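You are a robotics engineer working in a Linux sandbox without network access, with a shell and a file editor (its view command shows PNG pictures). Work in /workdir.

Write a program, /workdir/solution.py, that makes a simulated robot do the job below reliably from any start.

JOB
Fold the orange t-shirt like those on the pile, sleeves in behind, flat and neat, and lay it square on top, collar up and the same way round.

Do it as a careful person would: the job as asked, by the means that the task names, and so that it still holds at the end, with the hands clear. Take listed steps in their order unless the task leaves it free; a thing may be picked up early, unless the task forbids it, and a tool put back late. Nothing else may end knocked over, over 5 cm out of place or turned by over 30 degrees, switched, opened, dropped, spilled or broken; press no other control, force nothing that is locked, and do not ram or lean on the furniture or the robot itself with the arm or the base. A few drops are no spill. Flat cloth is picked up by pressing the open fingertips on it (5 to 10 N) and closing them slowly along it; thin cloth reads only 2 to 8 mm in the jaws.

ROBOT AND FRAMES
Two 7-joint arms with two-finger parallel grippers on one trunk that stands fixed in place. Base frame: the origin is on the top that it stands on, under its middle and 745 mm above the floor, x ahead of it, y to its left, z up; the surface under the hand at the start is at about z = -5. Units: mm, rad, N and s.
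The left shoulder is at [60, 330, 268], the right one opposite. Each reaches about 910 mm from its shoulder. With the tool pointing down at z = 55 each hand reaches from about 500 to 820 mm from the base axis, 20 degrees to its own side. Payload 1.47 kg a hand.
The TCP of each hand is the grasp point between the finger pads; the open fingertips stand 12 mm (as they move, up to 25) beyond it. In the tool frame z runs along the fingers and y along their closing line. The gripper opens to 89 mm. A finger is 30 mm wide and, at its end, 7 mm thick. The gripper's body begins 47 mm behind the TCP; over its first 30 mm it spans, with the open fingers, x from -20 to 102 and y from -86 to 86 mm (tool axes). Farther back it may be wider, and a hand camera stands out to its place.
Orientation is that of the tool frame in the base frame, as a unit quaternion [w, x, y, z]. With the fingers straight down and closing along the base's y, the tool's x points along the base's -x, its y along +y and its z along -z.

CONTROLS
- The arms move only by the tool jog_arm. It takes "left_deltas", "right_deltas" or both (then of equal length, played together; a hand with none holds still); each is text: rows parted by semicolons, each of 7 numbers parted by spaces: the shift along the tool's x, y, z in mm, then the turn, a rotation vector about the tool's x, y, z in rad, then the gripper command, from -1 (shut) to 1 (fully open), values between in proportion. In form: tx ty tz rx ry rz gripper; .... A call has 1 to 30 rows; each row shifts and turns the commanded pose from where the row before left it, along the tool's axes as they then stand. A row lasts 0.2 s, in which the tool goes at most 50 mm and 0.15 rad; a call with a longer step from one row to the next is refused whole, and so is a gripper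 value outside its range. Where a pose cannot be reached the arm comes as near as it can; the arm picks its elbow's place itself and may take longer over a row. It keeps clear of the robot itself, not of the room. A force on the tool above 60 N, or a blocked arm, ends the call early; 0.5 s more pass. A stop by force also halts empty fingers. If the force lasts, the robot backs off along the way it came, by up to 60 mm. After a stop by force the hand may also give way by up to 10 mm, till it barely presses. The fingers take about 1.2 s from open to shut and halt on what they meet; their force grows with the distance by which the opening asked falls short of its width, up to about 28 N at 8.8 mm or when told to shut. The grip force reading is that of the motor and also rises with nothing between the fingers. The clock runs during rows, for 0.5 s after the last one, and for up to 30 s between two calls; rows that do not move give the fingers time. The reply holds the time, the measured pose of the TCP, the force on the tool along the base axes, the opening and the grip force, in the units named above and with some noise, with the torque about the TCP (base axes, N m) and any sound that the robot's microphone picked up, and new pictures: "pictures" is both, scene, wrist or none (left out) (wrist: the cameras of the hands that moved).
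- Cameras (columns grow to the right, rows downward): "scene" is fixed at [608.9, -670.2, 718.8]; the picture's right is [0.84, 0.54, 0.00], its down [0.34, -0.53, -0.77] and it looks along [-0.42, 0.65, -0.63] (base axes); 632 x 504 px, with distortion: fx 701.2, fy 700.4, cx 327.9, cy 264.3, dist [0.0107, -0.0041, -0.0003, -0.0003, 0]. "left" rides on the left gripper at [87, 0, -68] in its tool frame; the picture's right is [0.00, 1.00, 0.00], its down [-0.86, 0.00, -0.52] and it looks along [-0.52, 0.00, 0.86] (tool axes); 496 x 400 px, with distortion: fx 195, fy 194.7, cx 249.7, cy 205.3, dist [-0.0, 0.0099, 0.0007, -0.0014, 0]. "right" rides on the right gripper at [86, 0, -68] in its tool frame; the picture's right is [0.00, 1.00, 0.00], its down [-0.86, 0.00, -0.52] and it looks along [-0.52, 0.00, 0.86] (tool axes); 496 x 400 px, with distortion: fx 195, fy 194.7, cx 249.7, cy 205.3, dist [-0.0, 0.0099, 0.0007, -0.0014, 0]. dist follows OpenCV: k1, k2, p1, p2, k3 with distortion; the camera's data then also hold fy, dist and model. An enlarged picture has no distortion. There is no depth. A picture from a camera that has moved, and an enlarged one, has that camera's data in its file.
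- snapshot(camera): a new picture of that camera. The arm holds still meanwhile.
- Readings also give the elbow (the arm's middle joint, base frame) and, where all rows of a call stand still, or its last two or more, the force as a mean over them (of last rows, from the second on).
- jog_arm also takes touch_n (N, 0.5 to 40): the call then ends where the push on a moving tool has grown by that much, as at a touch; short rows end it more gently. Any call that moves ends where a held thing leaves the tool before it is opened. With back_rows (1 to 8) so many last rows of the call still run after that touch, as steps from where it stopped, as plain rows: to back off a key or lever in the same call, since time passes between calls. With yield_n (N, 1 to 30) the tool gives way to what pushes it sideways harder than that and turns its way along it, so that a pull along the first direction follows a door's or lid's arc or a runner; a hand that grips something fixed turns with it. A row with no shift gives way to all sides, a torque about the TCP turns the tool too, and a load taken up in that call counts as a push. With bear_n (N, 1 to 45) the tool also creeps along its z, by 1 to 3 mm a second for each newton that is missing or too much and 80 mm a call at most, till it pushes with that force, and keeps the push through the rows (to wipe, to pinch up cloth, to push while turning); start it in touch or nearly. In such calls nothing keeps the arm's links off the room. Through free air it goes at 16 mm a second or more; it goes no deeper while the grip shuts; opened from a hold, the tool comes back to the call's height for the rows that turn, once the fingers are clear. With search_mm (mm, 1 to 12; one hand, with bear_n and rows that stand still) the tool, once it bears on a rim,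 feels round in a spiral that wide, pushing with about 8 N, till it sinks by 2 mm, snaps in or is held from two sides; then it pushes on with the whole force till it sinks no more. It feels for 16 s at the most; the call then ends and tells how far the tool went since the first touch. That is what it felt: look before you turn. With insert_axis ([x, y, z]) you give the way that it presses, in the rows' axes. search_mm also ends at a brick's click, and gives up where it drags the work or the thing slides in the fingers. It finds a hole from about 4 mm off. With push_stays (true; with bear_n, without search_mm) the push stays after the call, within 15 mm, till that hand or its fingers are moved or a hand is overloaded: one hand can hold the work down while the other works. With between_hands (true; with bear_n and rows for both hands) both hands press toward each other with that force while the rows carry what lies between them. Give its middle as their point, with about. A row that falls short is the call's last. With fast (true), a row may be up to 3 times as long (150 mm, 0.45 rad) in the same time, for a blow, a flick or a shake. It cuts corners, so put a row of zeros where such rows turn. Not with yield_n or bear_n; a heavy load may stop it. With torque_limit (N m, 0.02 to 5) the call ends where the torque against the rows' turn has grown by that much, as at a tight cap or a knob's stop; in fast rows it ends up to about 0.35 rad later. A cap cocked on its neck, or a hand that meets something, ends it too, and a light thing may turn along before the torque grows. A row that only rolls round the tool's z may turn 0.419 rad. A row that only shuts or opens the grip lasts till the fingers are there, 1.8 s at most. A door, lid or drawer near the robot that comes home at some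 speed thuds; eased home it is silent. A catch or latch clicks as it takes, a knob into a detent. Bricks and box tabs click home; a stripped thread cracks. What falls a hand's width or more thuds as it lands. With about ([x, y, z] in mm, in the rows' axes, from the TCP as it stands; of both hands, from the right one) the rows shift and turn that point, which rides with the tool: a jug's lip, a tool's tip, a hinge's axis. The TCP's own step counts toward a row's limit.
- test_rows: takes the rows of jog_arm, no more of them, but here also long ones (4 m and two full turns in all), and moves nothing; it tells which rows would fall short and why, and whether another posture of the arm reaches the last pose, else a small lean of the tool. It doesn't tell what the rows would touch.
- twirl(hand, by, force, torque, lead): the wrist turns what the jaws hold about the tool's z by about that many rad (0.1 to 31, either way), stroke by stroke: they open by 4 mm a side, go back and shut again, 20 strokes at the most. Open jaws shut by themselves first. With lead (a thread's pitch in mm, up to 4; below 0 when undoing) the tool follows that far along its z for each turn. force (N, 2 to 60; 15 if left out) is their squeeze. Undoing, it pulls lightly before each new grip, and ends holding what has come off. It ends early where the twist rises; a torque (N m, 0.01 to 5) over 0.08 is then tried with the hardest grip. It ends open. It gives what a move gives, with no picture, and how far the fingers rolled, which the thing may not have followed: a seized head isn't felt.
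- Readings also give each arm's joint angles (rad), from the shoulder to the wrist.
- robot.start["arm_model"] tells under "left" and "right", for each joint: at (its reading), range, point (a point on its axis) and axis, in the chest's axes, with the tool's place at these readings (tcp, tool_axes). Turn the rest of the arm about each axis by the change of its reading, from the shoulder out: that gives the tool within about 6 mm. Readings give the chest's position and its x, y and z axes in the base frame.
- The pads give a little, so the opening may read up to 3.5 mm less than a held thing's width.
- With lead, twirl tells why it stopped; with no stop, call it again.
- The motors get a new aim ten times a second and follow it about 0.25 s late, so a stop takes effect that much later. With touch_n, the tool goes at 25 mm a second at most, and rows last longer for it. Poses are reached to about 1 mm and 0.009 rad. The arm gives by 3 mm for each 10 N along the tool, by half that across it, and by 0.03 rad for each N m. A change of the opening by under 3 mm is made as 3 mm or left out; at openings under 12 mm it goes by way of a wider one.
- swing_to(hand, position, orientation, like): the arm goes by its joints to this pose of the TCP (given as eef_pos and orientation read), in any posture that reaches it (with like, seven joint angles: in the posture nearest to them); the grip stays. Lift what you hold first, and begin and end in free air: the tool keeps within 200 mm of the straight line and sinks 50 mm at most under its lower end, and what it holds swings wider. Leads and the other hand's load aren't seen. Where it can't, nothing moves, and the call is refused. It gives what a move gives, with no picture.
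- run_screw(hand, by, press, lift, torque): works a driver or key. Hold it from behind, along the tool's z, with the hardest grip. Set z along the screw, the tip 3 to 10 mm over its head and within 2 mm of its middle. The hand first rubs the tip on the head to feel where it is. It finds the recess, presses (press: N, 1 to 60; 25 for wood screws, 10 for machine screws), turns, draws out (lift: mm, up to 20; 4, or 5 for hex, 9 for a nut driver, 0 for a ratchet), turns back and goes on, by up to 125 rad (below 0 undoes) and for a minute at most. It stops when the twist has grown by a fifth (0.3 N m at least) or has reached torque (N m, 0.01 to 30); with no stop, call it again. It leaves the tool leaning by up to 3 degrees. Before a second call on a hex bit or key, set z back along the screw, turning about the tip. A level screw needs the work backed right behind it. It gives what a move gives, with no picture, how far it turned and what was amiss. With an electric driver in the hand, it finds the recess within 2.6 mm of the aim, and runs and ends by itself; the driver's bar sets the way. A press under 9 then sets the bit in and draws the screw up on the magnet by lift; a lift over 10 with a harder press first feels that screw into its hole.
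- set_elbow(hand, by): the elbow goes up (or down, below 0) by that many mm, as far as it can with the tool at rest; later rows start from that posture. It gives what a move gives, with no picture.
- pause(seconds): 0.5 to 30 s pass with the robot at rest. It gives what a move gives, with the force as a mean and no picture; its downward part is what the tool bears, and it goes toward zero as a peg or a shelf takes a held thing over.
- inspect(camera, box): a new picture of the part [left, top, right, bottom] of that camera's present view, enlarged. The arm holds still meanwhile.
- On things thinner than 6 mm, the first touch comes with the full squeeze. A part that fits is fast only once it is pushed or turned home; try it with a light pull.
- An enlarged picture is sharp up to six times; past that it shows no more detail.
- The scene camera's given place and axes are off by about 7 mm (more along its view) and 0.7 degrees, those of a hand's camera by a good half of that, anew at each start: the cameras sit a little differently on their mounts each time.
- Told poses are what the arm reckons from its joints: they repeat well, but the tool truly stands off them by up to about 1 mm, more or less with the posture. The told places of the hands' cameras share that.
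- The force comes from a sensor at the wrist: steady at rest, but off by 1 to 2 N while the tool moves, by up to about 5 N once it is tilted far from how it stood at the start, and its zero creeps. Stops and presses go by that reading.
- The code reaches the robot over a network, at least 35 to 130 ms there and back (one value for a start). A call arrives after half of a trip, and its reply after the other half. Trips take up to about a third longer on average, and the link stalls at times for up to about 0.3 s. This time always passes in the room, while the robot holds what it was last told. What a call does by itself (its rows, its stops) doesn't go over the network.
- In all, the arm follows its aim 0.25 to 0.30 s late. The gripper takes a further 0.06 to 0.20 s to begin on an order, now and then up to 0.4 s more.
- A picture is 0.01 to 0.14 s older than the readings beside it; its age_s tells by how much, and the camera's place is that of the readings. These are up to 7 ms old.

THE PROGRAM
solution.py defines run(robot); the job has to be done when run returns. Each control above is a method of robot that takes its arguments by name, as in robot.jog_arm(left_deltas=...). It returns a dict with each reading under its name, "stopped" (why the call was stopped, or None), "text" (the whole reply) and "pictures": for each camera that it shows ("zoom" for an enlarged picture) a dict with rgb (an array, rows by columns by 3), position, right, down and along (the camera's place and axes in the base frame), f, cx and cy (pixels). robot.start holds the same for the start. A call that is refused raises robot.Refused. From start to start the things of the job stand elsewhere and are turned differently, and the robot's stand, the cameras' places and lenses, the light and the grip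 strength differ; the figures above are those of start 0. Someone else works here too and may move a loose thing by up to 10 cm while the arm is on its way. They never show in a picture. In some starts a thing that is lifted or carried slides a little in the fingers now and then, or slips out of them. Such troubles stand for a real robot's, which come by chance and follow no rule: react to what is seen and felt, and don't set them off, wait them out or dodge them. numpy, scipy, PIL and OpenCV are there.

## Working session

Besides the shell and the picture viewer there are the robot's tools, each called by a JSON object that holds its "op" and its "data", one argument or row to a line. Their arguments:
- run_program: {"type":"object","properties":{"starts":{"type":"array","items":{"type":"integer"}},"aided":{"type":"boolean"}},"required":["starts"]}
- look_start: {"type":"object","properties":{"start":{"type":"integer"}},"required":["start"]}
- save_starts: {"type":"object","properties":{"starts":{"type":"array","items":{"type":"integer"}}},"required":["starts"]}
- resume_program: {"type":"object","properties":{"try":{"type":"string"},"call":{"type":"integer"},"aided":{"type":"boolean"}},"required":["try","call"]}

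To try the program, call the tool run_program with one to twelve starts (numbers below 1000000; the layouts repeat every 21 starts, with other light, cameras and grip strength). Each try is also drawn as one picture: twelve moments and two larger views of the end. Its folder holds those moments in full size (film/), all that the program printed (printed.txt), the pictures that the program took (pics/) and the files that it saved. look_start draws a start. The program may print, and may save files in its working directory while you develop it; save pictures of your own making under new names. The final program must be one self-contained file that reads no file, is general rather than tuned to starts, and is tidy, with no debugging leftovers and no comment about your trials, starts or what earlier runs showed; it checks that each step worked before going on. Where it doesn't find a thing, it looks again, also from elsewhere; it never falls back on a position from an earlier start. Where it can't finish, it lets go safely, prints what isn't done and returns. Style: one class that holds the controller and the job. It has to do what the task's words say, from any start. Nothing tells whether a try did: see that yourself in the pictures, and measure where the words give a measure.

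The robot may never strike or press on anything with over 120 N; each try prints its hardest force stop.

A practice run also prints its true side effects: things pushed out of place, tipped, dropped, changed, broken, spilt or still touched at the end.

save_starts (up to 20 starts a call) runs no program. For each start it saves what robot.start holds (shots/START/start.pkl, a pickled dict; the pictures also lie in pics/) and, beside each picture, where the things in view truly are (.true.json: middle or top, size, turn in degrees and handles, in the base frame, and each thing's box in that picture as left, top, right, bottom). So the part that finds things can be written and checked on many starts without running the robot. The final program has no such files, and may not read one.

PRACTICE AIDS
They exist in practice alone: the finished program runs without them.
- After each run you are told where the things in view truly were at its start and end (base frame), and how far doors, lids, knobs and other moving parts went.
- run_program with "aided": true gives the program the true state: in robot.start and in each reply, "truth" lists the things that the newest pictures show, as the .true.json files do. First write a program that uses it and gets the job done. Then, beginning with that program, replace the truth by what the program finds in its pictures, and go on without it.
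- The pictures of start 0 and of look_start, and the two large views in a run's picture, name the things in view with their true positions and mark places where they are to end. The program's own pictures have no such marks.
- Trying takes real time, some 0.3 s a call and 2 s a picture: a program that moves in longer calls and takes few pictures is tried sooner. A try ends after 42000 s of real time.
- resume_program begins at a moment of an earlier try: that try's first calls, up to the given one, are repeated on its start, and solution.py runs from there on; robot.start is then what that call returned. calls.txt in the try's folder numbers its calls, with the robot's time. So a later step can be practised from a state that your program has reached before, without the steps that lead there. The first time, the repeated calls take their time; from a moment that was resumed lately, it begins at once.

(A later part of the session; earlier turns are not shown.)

View /workdir/runs/069_start215/film.png

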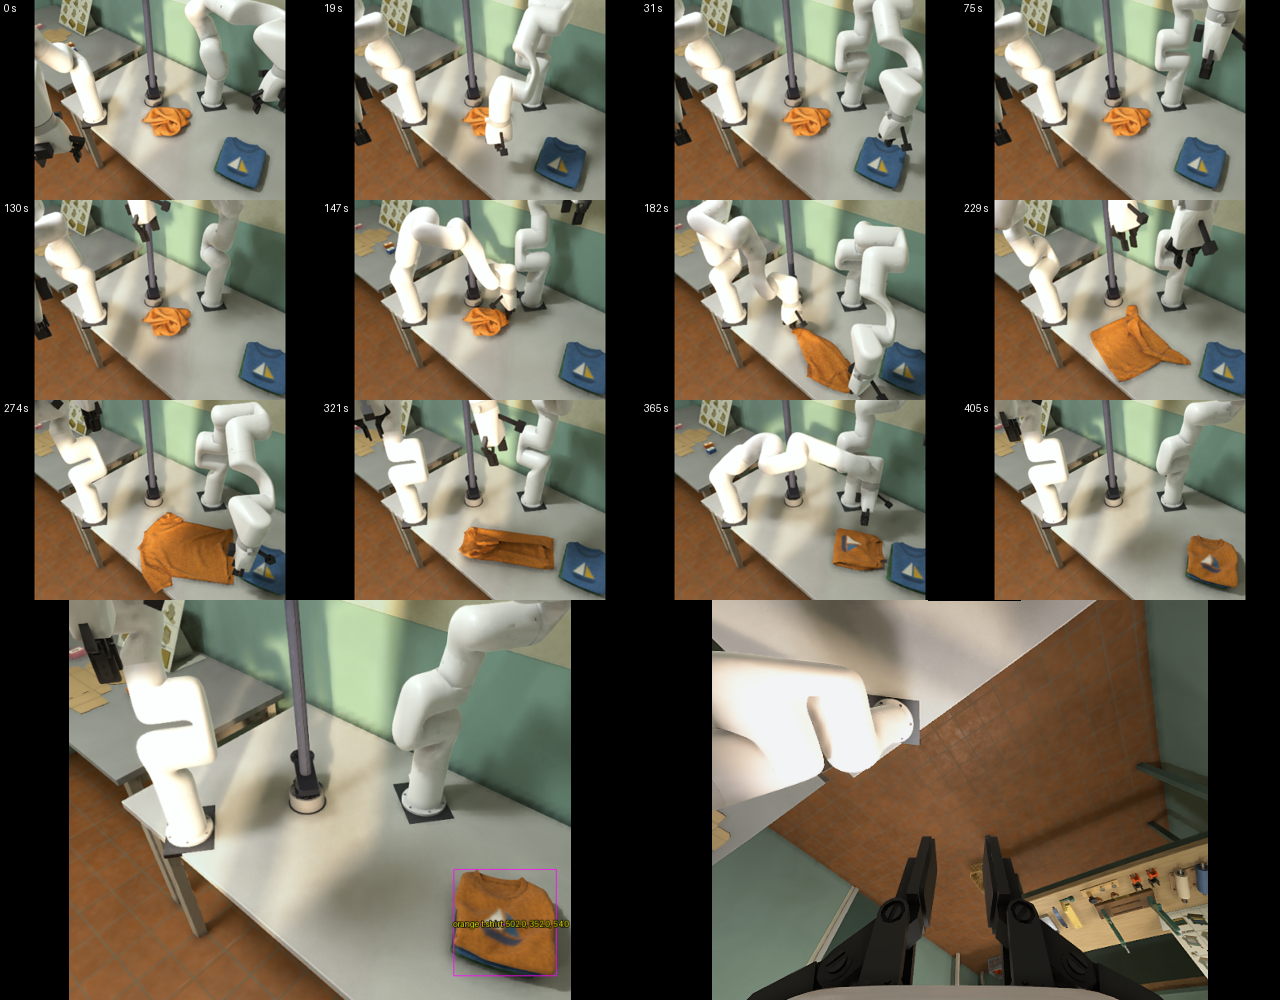

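```bash
cd /workdir && cp -r src old/src_069 && wc -l src/*.py && cat src/a_head.py && cat src/b_cloth.py
```

```text
  307 src/a_head.py
  190 src/b_cloth.py
  313 src/c_arm.py
  128 src/d_see.py
  483 src/e_job.py
   86 src/z_dev.py
 1507 total
"""Fold the orange t-shirt and lay it on the pile of folded shirts.

The shirt is shaken out and laid face down, its sides and sleeves are folded
in, the collar half is folded over the hem half, and both hands lift the folded
shirt onto the pile. A pile that is in the way or out of reach is slid along
first, and back at the end. The hand cameras check every step.

Lengths are in mm and angles in rad. A frame is (x, y, heading) on the table.
A waypoint is (x, y, height over the table, yaw, tilt x, tilt y) of the shut
fingertips, the opening, and the third joint's angle for an arm that swings
there. A track is an array of waypoints, with time along its first axis, and
a job is one or two tracks side by side. Hand 0 is the left one.
"""
import copy
import itertools
from functools import partial

import cv2
import numpy as np
from scipy.optimize import least_squares
from scipy.sparse.csgraph import dijkstra
from scipy.spatial import cKDTree
from scipy.spatial.transform import Rotation

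HANDS = (0, 1)
NAMES = ("left", "right")
SIDES = np.array([1.0, -1.0])
UP = np.array([0.0, 0.0, 1.0])
QUARTER = np.pi / 2
HOVER = 100.0
ROUNDS = 5

# From the fingertips to the TCP and to the wrist's level, and from the tool's axis to the wrist.
TIP, TOOL, WRIST = 25.0, 272.0, 76.0

# The hand camera's place (from the fingertips) and axes, in the tool's axes.
CAMERA = np.array([87.0, 0.0, -93.0])
CAMERA_AXES = np.array([[0, 1, 0], [-0.857, 0, -0.515], [-0.515, 0, 0.857]])

# Balls around the hand: centre from the fingertips, radius, and the share of the opening that it moves by.
HAND_BALLS = np.array([
    [0, 2, -20, 17, 0.5], [0, -2, -20, 17, -0.5], [0, 31, -82, 19, 0.45], [0, -31, -82, 19, -0.45],
    [0, 22, -125, 34, 0], [0, -22, -125, 34, 0], [93, 0, -105, 21, 0], [52, 0, -130, 14, 0], [-36, 0, -110, 25, 0],
    [0, 0, -185, 45, 0], [0, 0, -235, 44, 0], [0, 0, -285, 44, 0]])

# Balls around the arm: a joint, the joint along whose axis it lies off that, how far, how far inward, and the radius.
ARM_BALLS = np.array([
    [5, 4, 0, 15, 45], [5, 4, 0, -45, 54], [5, 4, -82, -42, 58], [5, 4, -160, 0, 50], [5, 4, -235, -12, 72],
    [3, 4, 70, -82, 54], [3, 4, 0, -80, 56], [3, 4, 0, 22, 66], [1, 2, 250, 22, 66], [1, 2, 160, 20, 62],
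    [1, 2, 90, 80, 68], [1, 2, 0, 80, 62]])
RADII = np.r_[HAND_BALLS[:, 3], ARM_BALLS[:, 4]]

# The trunk's foot, bracket and mast, as rods: two ends and a radius.
TRUNK = (((0, 0, 0), (0, 0, 40), 54), ((-80, 0, 90), (30, 0, 90), 32), ((15, 0, 0), (-130, 0, 800), 18))

# Half of the flat shirt's outline, from the middle of its hem: toward the collar, and to the side.
HALF_SHIRT = np.array([[0, 159], [260, 162], [256, 202], [341, 247], [399, 130], [424, 60], [438, 52],
                       [424, 22]], float)
SHIRT = np.vstack([HALF_SHIRT, HALF_SHIRT[::-1] * [1, -1]])
HEM, SLEEVE, LENGTH = HALF_SHIRT[0], HALF_SHIRT[3], HALF_SHIRT[6, 0]
CORNERS = np.array([HEM, HEM * (1, -1)])

# A hand's steps at an edge of the folded shirt: how far inward, how high and how wide open.
# To scoop the edge up, one finger slips under it as the other comes down on it.
SCOOP = ((21, HOVER, 64), (21, 10.7, 64), (29, 9.7, 42), (38, 6.5, 20), (38, 6.5, 0), (38, 35, 0))
LAY = ((38, 29, 0), (31, 13, 0), (31, 15, 30), (-9, 15, 30), (-9, 75, 30))


# -------------------------------------------------------------------- geometry

def norm(v):
    return np.sqrt(dot(v, v))


def unit(v):
    return v / np.maximum(norm(v), 1e-9)[..., None]


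def dot(a, b):
    return np.einsum("...i,...i", a, b)


def heading(v):
    return np.arctan2(v[..., 1], v[..., 0])


def toward(angle):
    return np.stack([np.cos(angle), np.sin(angle)], -1)


def wrap(angle, about=0.0, period=2 * np.pi):
    return (angle - about + period / 2) % period - period / 2 + about


def turned(vectors, angle):
    vectors = np.asarray(vectors, float)
    return vectors[..., :1] * toward(angle) + vectors[..., 1:2] * toward(angle + QUARTER)


def to_base(frame, points):
    """Points given in a frame, in the base's axes."""
    return frame[..., :2] + turned(points, frame[..., 2])


def to_frame(frame, points):
    """Points given in the base's axes, in a frame."""
    return turned(points - frame[..., :2], -frame[..., 2])


def at_height(places, z):
    return np.concatenate([places, np.full(places.shape[:-1] + (1,), z)], -1)


def mesh(*axes):
    return np.stack(np.meshgrid(*axes, indexing="ij"), -1)


def box(half):
    """The corners of a box about the origin."""
    return np.array([[1, 1], [-1, 1], [-1, -1], [1, -1]]) * np.asarray(half, float)


def outside_box(points, half):
    """How far points lie outside a box about the origin; below zero inside it."""
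    over = np.abs(points) - half
    return norm(np.maximum(over, 0)) + np.minimum(over.max(-1), 0)


def to_rod(points, first, second):
    """How far points lie from the line between two ends."""
    points, rod = points - first, np.subtract(second, first)
    return norm(points - np.clip(dot(points, rod) / dot(rod, rod), 0, 1)[..., None] * rod)


def along_outline(corners, spacing):
    """Evenly spaced points on a closed outline."""
    loop = np.vstack([corners, corners[:1]]).astype(float)
    run_up = np.r_[0, np.cumsum(norm(np.diff(loop, axis=0)))]
    at = np.arange(0, run_up[-1], spacing)
    return np.stack([np.interp(at, run_up, column) for column in loop.T], -1)


def area(outline):
    return cv2.contourArea(outline.astype(np.float32))


def depth_in(outline, points):
    """How far points lie inside an outline; below zero outside it."""
    outline = outline.astype(np.float32)
    return np.array([cv2.pointPolygonTest(outline, point, True) for point in points.tolist()])


def centroid(outline):
    moments = cv2.moments(outline.astype(np.float32))
    return np.array([moments["m10"], moments["m01"]]) / moments["m00"]


# -------------------------------------------------------------------- tracks

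def way(place, height, yaw, tilt=(0, 0), opening=0.0, elbow=0.0):
    return np.array([place[0], place[1], height, yaw, tilt[0], tilt[1], opening, elbow], float)


def raised(waypoints, height):
    """The waypoints, lifted to at least a height."""
    return np.maximum(waypoints, np.where(np.arange(8) == 2, height, -np.inf))


def opened(waypoints, opening):
    return np.where(np.arange(8) == 6, opening, waypoints)


def placed(frame, track):
    """A track given in a frame, in the base's axes."""
    track = np.array(track)
    track[..., :2], track[..., 4:6] = to_base(frame, track[..., :2]), turned(track[..., 4:6], frame[2])
    track[..., 3] += frame[2]
    return track


def subdivide(track, parts):
    """The track with its legs cut into so many equal parts."""
    parts = np.broadcast_to(parts, len(track) - 1)
    return np.concatenate([*(np.linspace(*leg, endpoint=False) for leg in zip(track, track[1:], parts)), track[-1:]])


def rotations(vectors):
    return Rotation.from_rotvec(vectors.reshape(-1, 3)).as_matrix().reshape(*vectors.shape, 3)


def tool_axes(track):
    """The tool's axes, as columns, at each waypoint: straight down at its yaw, then tilted."""
    return (rotations(at_height(turned(track[..., 4:6], -QUARTER), 0.0))
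            @ rotations(at_height(np.pi * toward(track[..., 3] / 2), 0.0)))


def room_between(first, second):
    """The room between two arms, given as the centres of their balls."""
    squares = dot(first, first)[..., None] + dot(second, second)[..., None, :] - 2 * first @ second.swapaxes(-1, -2)
    return (np.sqrt(np.abs(squares)) - (RADII[:, None] + RADII)).min((-1, -2))


def cramp(room):
    """What it costs in a plan to have only so much room."""
    return np.maximum(25 - room, 0) ** 2 / 25 + 3 * np.maximum(-room, 0)


# -------------------------------------------------------------------- pictures

def camera_of(picture, mount=np.zeros(6)):
    """A picture's camera, as its place and its axes in rows, corrected for how it sits on its mount."""
    axes = np.array([picture["right"], picture["down"], picture["along"]])
    return picture["position"] + mount[3:] @ axes, Rotation.from_rotvec(mount[:3] / 500).as_matrix() @ axes


def pixels_of(picture, rays):
    """The pixels at which rays, given in the camera's axes, show."""
    x, y = (rays[..., axis] / np.maximum(rays[..., 2], 1) for axis in (0, 1))
    k1, k2, p1, p2, k3 = picture.get("dist", np.zeros(5))
    r = np.minimum(x * x + y * y, 4)
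    gain = 1 + r * (k1 + r * (k2 + r * k3))
    column = picture["f"] * (x * gain + 2 * p1 * x * y + p2 * (r + 2 * x * x)) + picture["cx"]
    row = picture.get("fy", picture["f"]) * (y * gain + p1 * (r + 2 * y * y) + 2 * p2 * x * y) + picture["cy"]
    return np.clip(np.stack([column, row], -1), -1e4, 1e4)


def rays_of(picture, pixels):
    """The rays, in the camera's axes, through pixels of a hand camera's whole picture."""
    lens = np.array([[picture["f"], 0, picture["cx"]], [0, picture["fy"], picture["cy"]], [0, 0, 1]])
    flat = cv2.undistortPoints(np.array(pixels, float)[:, None], lens, np.array(picture["dist"], float))
    return at_height(flat[:, 0], 1.0)


def land(camera, rays, z):
    """Where a camera's rays meet a level plane."""
    position, axes = camera
    rays = rays @ axes
    return position[:2] + rays[:, :2] * (z - position[2]) / np.minimum(rays[:, 2:], -0.05)


def in_view(pixels):
    """How far pixels lie inside that part of a hand camera's picture which the open hand leaves free."""
    across, row = np.abs(pixels[..., 0] - 248), pixels[..., 1]
    return np.min([248 - across, row, 325 - row, np.maximum(238 - row, 72 - across)], axis=0)


def tints(picture, camera, points):
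    """How warm and how green, on a log scale, a picture shows points of the base frame; nan where it doesn't."""
    light = np.log(cv2.GaussianBlur(picture["rgb"].astype(np.float32), (0, 0), 0.8) + 6)
    tint = light @ np.array([[1, -0.5], [0, 1], [-1, -0.5]], np.float32)
    pixels = pixels_of(picture, (points - camera[0]) @ camera[1].T).astype(np.float32)
    seen = cv2.remap(tint, pixels, None, cv2.INTER_LINEAR, borderValue=(np.nan, np.nan))
    if "dist" in picture:
        seen[in_view(pixels) < 0] = np.nan
    return seen


def edges_of(picture):
    """The rays through a picture's edges, and those one pixel farther along them, the bright side on the left."""
    down, right = np.gradient(cv2.GaussianBlur(picture["rgb"][..., 2].astype(np.float32), (0, 0), 1.2))
    strong = cv2.Canny((50 * right).astype(np.int16), (50 * down).astype(np.int16), 100, 150, L2gradient=True) > 0
    pixels = np.argwhere(strong)[:, ::-1]
    along = unit(np.c_[-down[strong], right[strong]])
    free = in_view(pixels) > 3
    return rays_of(picture, pixels[free]), rays_of(picture, (pixels + along)[free])


def outline_of(places, mask):
    """The outline of the largest patch in a map, anticlockwise in steps of 2 mm; None if there is no large one."""
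    mask = cv2.morphologyEx(mask.astype(np.uint8), cv2.MORPH_OPEN, np.ones((3, 3), np.uint8))
    mask = cv2.morphologyEx(mask, cv2.MORPH_CLOSE, np.ones((5, 5), np.uint8))
    patches = [places[patch[:, 0, 1], patch[:, 0, 0]]
               for patch in cv2.findContours(mask, cv2.RETR_EXTERNAL, cv2.CHAIN_APPROX_NONE)[0]]
    largest = max(patches, key=area, default=None)
    if largest is None or area(largest) < 10000:
        return None
    return along_outline(np.mean([np.roll(largest, shift, 0) for shift in range(-2, 3)], 0), 2)


def rectangle_around(points, normals, inner):
    """The heading and the four sides' offsets of the rectangle around the inner places that most edges lie on."""
    found = []
    for angle in np.arange(0, QUARTER, 0.01):
        votes, offsets = 0, []
        for normal in angle + QUARTER * np.arange(4):
            least = (inner @ toward(normal)).max()
            facing = points[np.abs(wrap(normals - normal)) < 0.12]
            counts = np.histogram(facing @ toward(normal), 200, (least, least + 1200))[0]
            counts = np.convolve(counts, [1, 2, 2, 2, 1], "same") + 100 * (np.arange(200) == 5)
            votes += counts.max()
            offsets.append(least + 6 * counts.argmax() + 3)
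        found.append((votes, angle, *offsets))
    return np.array(max(found)[1:])


def fit_box(outline, about):
    """The frame and half size of the box that an outline's sides lie on, its heading near a given one."""
    tangents = np.roll(outline, -8, 0) - np.roll(outline, 8, 0)
    angle = np.angle(np.sum(np.exp(4j * heading(tangents)))) / 4
    for spread in (0.25, 0.15):
        off = wrap(heading(tangents) - angle, 0, QUARTER)
        angle += off[np.abs(off) < spread].mean()
    angle = wrap(angle, about, QUARTER)
    low, high = np.percentile(turned(outline, -angle), [5, 95], axis=0)
    return np.r_[turned((low + high) / 2, angle), angle], (high - low) / 2


# -------------------------------------------------------------------- the shirt's outline

def corners_of(outline, least=0.8):
    """The indices of an outline's outward corners."""
    bend = wrap(heading(np.roll(outline, -15, 0) - outline) - heading(outline - np.roll(outline, 15, 0)))
    sharpest = np.max([np.roll(bend, shift) for shift in range(-15, 16)], 0)
    return np.flatnonzero((bend == sharpest) & (bend > least))


def outermost(points, direction):
    return points[np.argmax(points @ np.asarray(direction, float))]


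def find_hem(outline, about):
    """The frame of a hem that lies free, heading into the shirt about as given, and its two corners; else None."""
    found = []
    for first, second in itertools.permutations(corners_of(outline), 2):
        edge = np.roll(outline, -first, 0)[:(second - first) % len(outline) + 1]
        frame = np.r_[(edge[0] + edge[-1]) / 2, heading(edge[-1] - edge[0]) + QUARTER]
        sides = np.array([outline[first - 55] - edge[0], outline[(second + 55) % len(outline)] - edge[-1]])
        faults = np.r_[abs(norm(edge[-1] - edge[0]) - 2 * HEM[1] + 12) / 35, abs(len(edge) - HEM[1]) / 25,
                       np.abs(to_frame(frame, edge)[:, 0]).max() / 35, np.abs(wrap(heading(sides) - frame[2])) / 0.6]
        if faults.max() < 1 and abs(wrap(frame[2] - about)) < 0.6:
            found.append((faults.sum(), frame, edge[[0, -1]]))
    if not found:
        return None
    _, frame, ends = min(found, key=lambda option: option[0])
    return frame, np.array([outermost(outline[norm(outline - end) < 25], turned((-1, side), frame[2]))
                            for end, side in zip(ends, (1, -1))])


def fit_points(points, outline, frame):
    """The frame near a given one that lays points on an outline."""
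    near, scale = cKDTree(outline), np.array([1, 1, 0.005])
    return least_squares(lambda trial: np.r_[near.query(to_base(trial, points))[0], 0.5 * (trial - frame) / scale],
                         frame, loss="cauchy", f_scale=6, x_scale=scale, max_nfev=60).x


# -------------------------------------------------------------------- the hands' tracks

def pinch(place, yaw, opening, shift=0):
    """Shuts the fingers on the cloth at a place; the hand moves there by some shift as they shut."""
    return [*(way(place - shift, height, yaw, opening=opening) for height in (HOVER, 3)), way(place, 9, yaw)]


def shutting(waypoint, place):
    """Rests at a waypoint, then shuts the fingers slowly on the way to a place; they follow sooner than the arm."""
    track = np.repeat([waypoint], 10, axis=0)
    track[4:, :2] += np.outer((0.2, 0.4, 0.6, 0.8, 1, 1), place - waypoint[:2])
    track[4:, 6] *= np.linspace(1, 0, 6)
    return opened(track, track[:, 6:7] * (track[:, 6:7] > 14))


def release(waypoint, onward, opening=26):
    """Opens the fingers a little, brushes the cloth out of them and leaves upward."""
    return [waypoint + way(share * np.asarray(onward), rise, 0, opening=opening)
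            for share, rise in ((0, 0), (1, 6), (1, 40), (0, HOVER))]


def carry(first, second):
    """Joins two jobs so that the hands keep their distance while they turn from the one to the other."""
    ways = np.linspace(first[-1], second[0], 6)
    spread = first[-1, :, :2] - first[-1, :, :2].mean(0)
    ways[..., :2] = ways[..., :2].mean(1, keepdims=True) + turned(spread, ways[..., 3] - ways[0, :, 3])
    return np.concatenate([first, ways[1:-1], second])


def trail(place, inward, lane):
    """Lifts the shirt by one spot, turns it and trails it out along a lane, so that its far end comes first."""
    yaw = inward + wrap(lane[2] - inward - 1.7) - lane[2]
    lay = [way((along, 0), height, yaw) for along, height in ((140, 530), (40, 420), (260, 130), (400, 55), (450, 14))]
    return np.vstack([*pinch(place, inward, 28), way(place, 200, inward),
                      placed(lane, lay + release(lay[-1], (20, 0), 32))])[:, None]


def hang_by_ends(ends, site):
    """Lifts the shirt by both ends, the left one first, and lays it down with its hem at a site's origin."""
    yaw, half = heading(ends[0] - ends[1]), 0.48 * norm(ends[0] - ends[1])
    lift = [pinch(end, yaw, 28) + [way(end + 0.04 * (ends.mean(0) - end), 250, yaw)] for end in ends]
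    lay = [[way((along, across), height, wrap(QUARTER, yaw - site[2]))
            for along, height in ((10, 400), (-20, 350), (220, 50), (310, 14))] for across in (half, -half)]
    lay = [track + release(track[-1], (0, 0), 40) for track in lay]
    return carry(np.stack(lift, 1), placed(site, np.stack(lay, 1)))


def lay_by_hem(site, half=145.0):
    """Shakes the shirt that hangs from its hem, lays it down collar first and draws it on to unroll the collar."""
    lay = [[way((LENGTH + 65, across), 530, QUARTER), way((LENGTH + 50, across), 425, QUARTER),
            way((150, across), 75, QUARTER), way((10, across), 14, QUARTER, (0.5, 0))] for across in (half, -half)]
    return placed(site, np.stack([track + release(track[-1], (-15, 0)) for track in lay], 1))


def hang_by_hem(hem, corners, site, flip):
    """Peels the shirt off the table by its hem and lays it down at a site, if asked on its other face."""
    spots, yaw = corners + turned([(2, -14), (2, 14)], hem[2]), hem[2] + QUARTER
    lift = [pinch(spot, yaw, 30) + [way(spot + 150 * toward(hem[2]), 465, yaw)] for spot in spots]
    lay = lay_by_hem(site, norm(spots[0] - spots[1]) / 2 - 1)
    lay[..., 3] = yaw + wrap(site[2] - hem[2] + flip * np.pi)
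    return carry(np.stack(lift, 1), lay[:, ::-1] if flip else lay)


def fold_over(place, end, yaw, opening, arch):
    """Takes the cloth's edge and carries it over an arch: shares of the way, heights and backward tilts.

    The inner finger stays at the place while the outer one shuts, so that the shirt is not dragged along.
    """
    onward = unit(end - place)
    track = [way(place + share * (end - place), height, yaw, -tilt * onward) for share, height, tilt in arch]
    return np.array(pinch(place, yaw, opening, opening / 2 * onward) + track + release(track[-1], 22 * onward, 24))


def fold_flap(place, across):
    """Takes the cloth at a place and lays it over sideways, in the shirt's frame."""
    end, steps = np.array([place[0], across]), np.arange(1, 7) / 6
    heights = 8 + 6 * steps + 0.36 * norm(end - place) * np.sin(np.pi * steps)
    return fold_over(place, end, 0, 30, zip((1 - np.cos(np.pi * steps)) / 2, heights, 0.55 * steps))


def fold_side(outline, crease):
    """Folds a side in by its hem corner and its sleeve, in the shirt's frame."""
    side = np.sign(crease)
    corner = outermost(outline, (-1, side)) + (14, -17 * side)
    sleeve = outermost(outline, (0.3, side)) + (-4, -20 * side)
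    return np.stack([fold_flap(corner, 2 * crease - corner[1] - 3 * side), fold_flap(sleeve, 2 * crease - sleeve[1])], 1)


def tuck(tip, crease):
    """Folds in a tip that sticks out beyond a crease, in the shirt's frame."""
    side, jut = np.sign(crease), abs(tip[1] - crease)
    spot = tip - (0, side * min(20, jut - 3))
    return fold_flap(spot, spot[1] - side * (35 + 1.3 * jut))[:, None]


def fold_down(outline):
    """Folds the collar half over the hem half by the shoulders, in the shirt's frame.

    The hands keep low until the sleeves are rolled under, so that these can't swing out.
    """
    hem, chest = (outline[np.abs(outline[:, 0] - along) < 15, 1] for along in (35, 385))
    sway, tracks = (hem.min() + hem.max() - chest.min() - chest.max()) / 2, []
    arch = ((0.02, 35, 0), (0.13, 55, 0.1), (0.29, 60, 0.24), (0.48, 70, 0.4), (0.69, 120, 0.4), (0.9, 88, 0.4), (1, 22, 0.4))
    for side in (1, -1):
        across = side * ((side * chest).max() - 17)
        spot = np.array([outline[np.abs(outline[:, 1] - across) < 3, 0].max() - 32, across])
        splay = way((0, 0), 0, 0, (0, -0.18 * side))
        tracks.append(fold_over(spot, np.array([-10, across + sway + 3 * side]), QUARTER, 45, arch) + splay)
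    return np.stack(tracks, 1)


def edge_of(outline, angle, beside=0.0):
    """The frame, heading outward, of the point where a line from beside the origin leaves an outline."""
    points = turned(outline, -angle)
    return np.r_[turned((points[np.abs(points[:, 1] - beside) < 15, 0].max(), beside), angle), angle]


def sides_of(outline):
    """The edges by which both hands hold the folded shirt in balance."""
    return [edge_of(outline, side * QUARTER, -12 * side) for side in (1, -1)]


def at_edge(edge, floor, steps):
    """A track at an edge of the folded shirt, from steps: how far inward, how high over a floor and how wide open."""
    return placed(edge, [way((-inward, 0), floor + height, QUARTER, (-0.42, 0), opening) for inward, height, opening in steps])


def drag(edge, packet, goal):
    """Draws the folded shirt over the table by an edge, from its frame to another."""
    return np.vstack([placed(packet, at_edge(edge, 0, SCOOP)), placed(goal, at_edge(edge, 0, LAY))])[:, None]


def set_down(edges, floor):
    """Both hands lower the folded shirt, fold first, and pull it taut, in the frame in which it is to lie."""
    job = np.stack([at_edge(edge, floor, ((44, 90, 0), (44, 56, 0)) + LAY) for edge in edges], 1)
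    job[:3, :, 0] -= [[30], [30], [10]]
    return job


def pick_up(edges, floor, height):
    """Both hands take the folded shirt by its sides and lift it, letting it sag to a stiff trough, in its frame."""
    return np.stack([at_edge(edge, floor, SCOOP + ((44, height - floor, 0),)) for edge in edges], 1)


def push(half, start, goal):
    """Slides the pile from one frame to another, with both fingertips against the side of its lowest shirt."""
    angle = QUARTER * np.round(heading(-to_frame(start, goal[:2])) / QUARTER)
    steps = ((50, HOVER), (42, 4), (10, 4), (42, 8), (50, HOVER))
    track = placed(np.r_[toward(angle) * half, angle], [way((gap, 0), height, 0, (-0.38, 0), 60) for gap, height in steps])
    return np.vstack([placed(start, track[:2]), placed(goal, track[2:])])[:, None]
```

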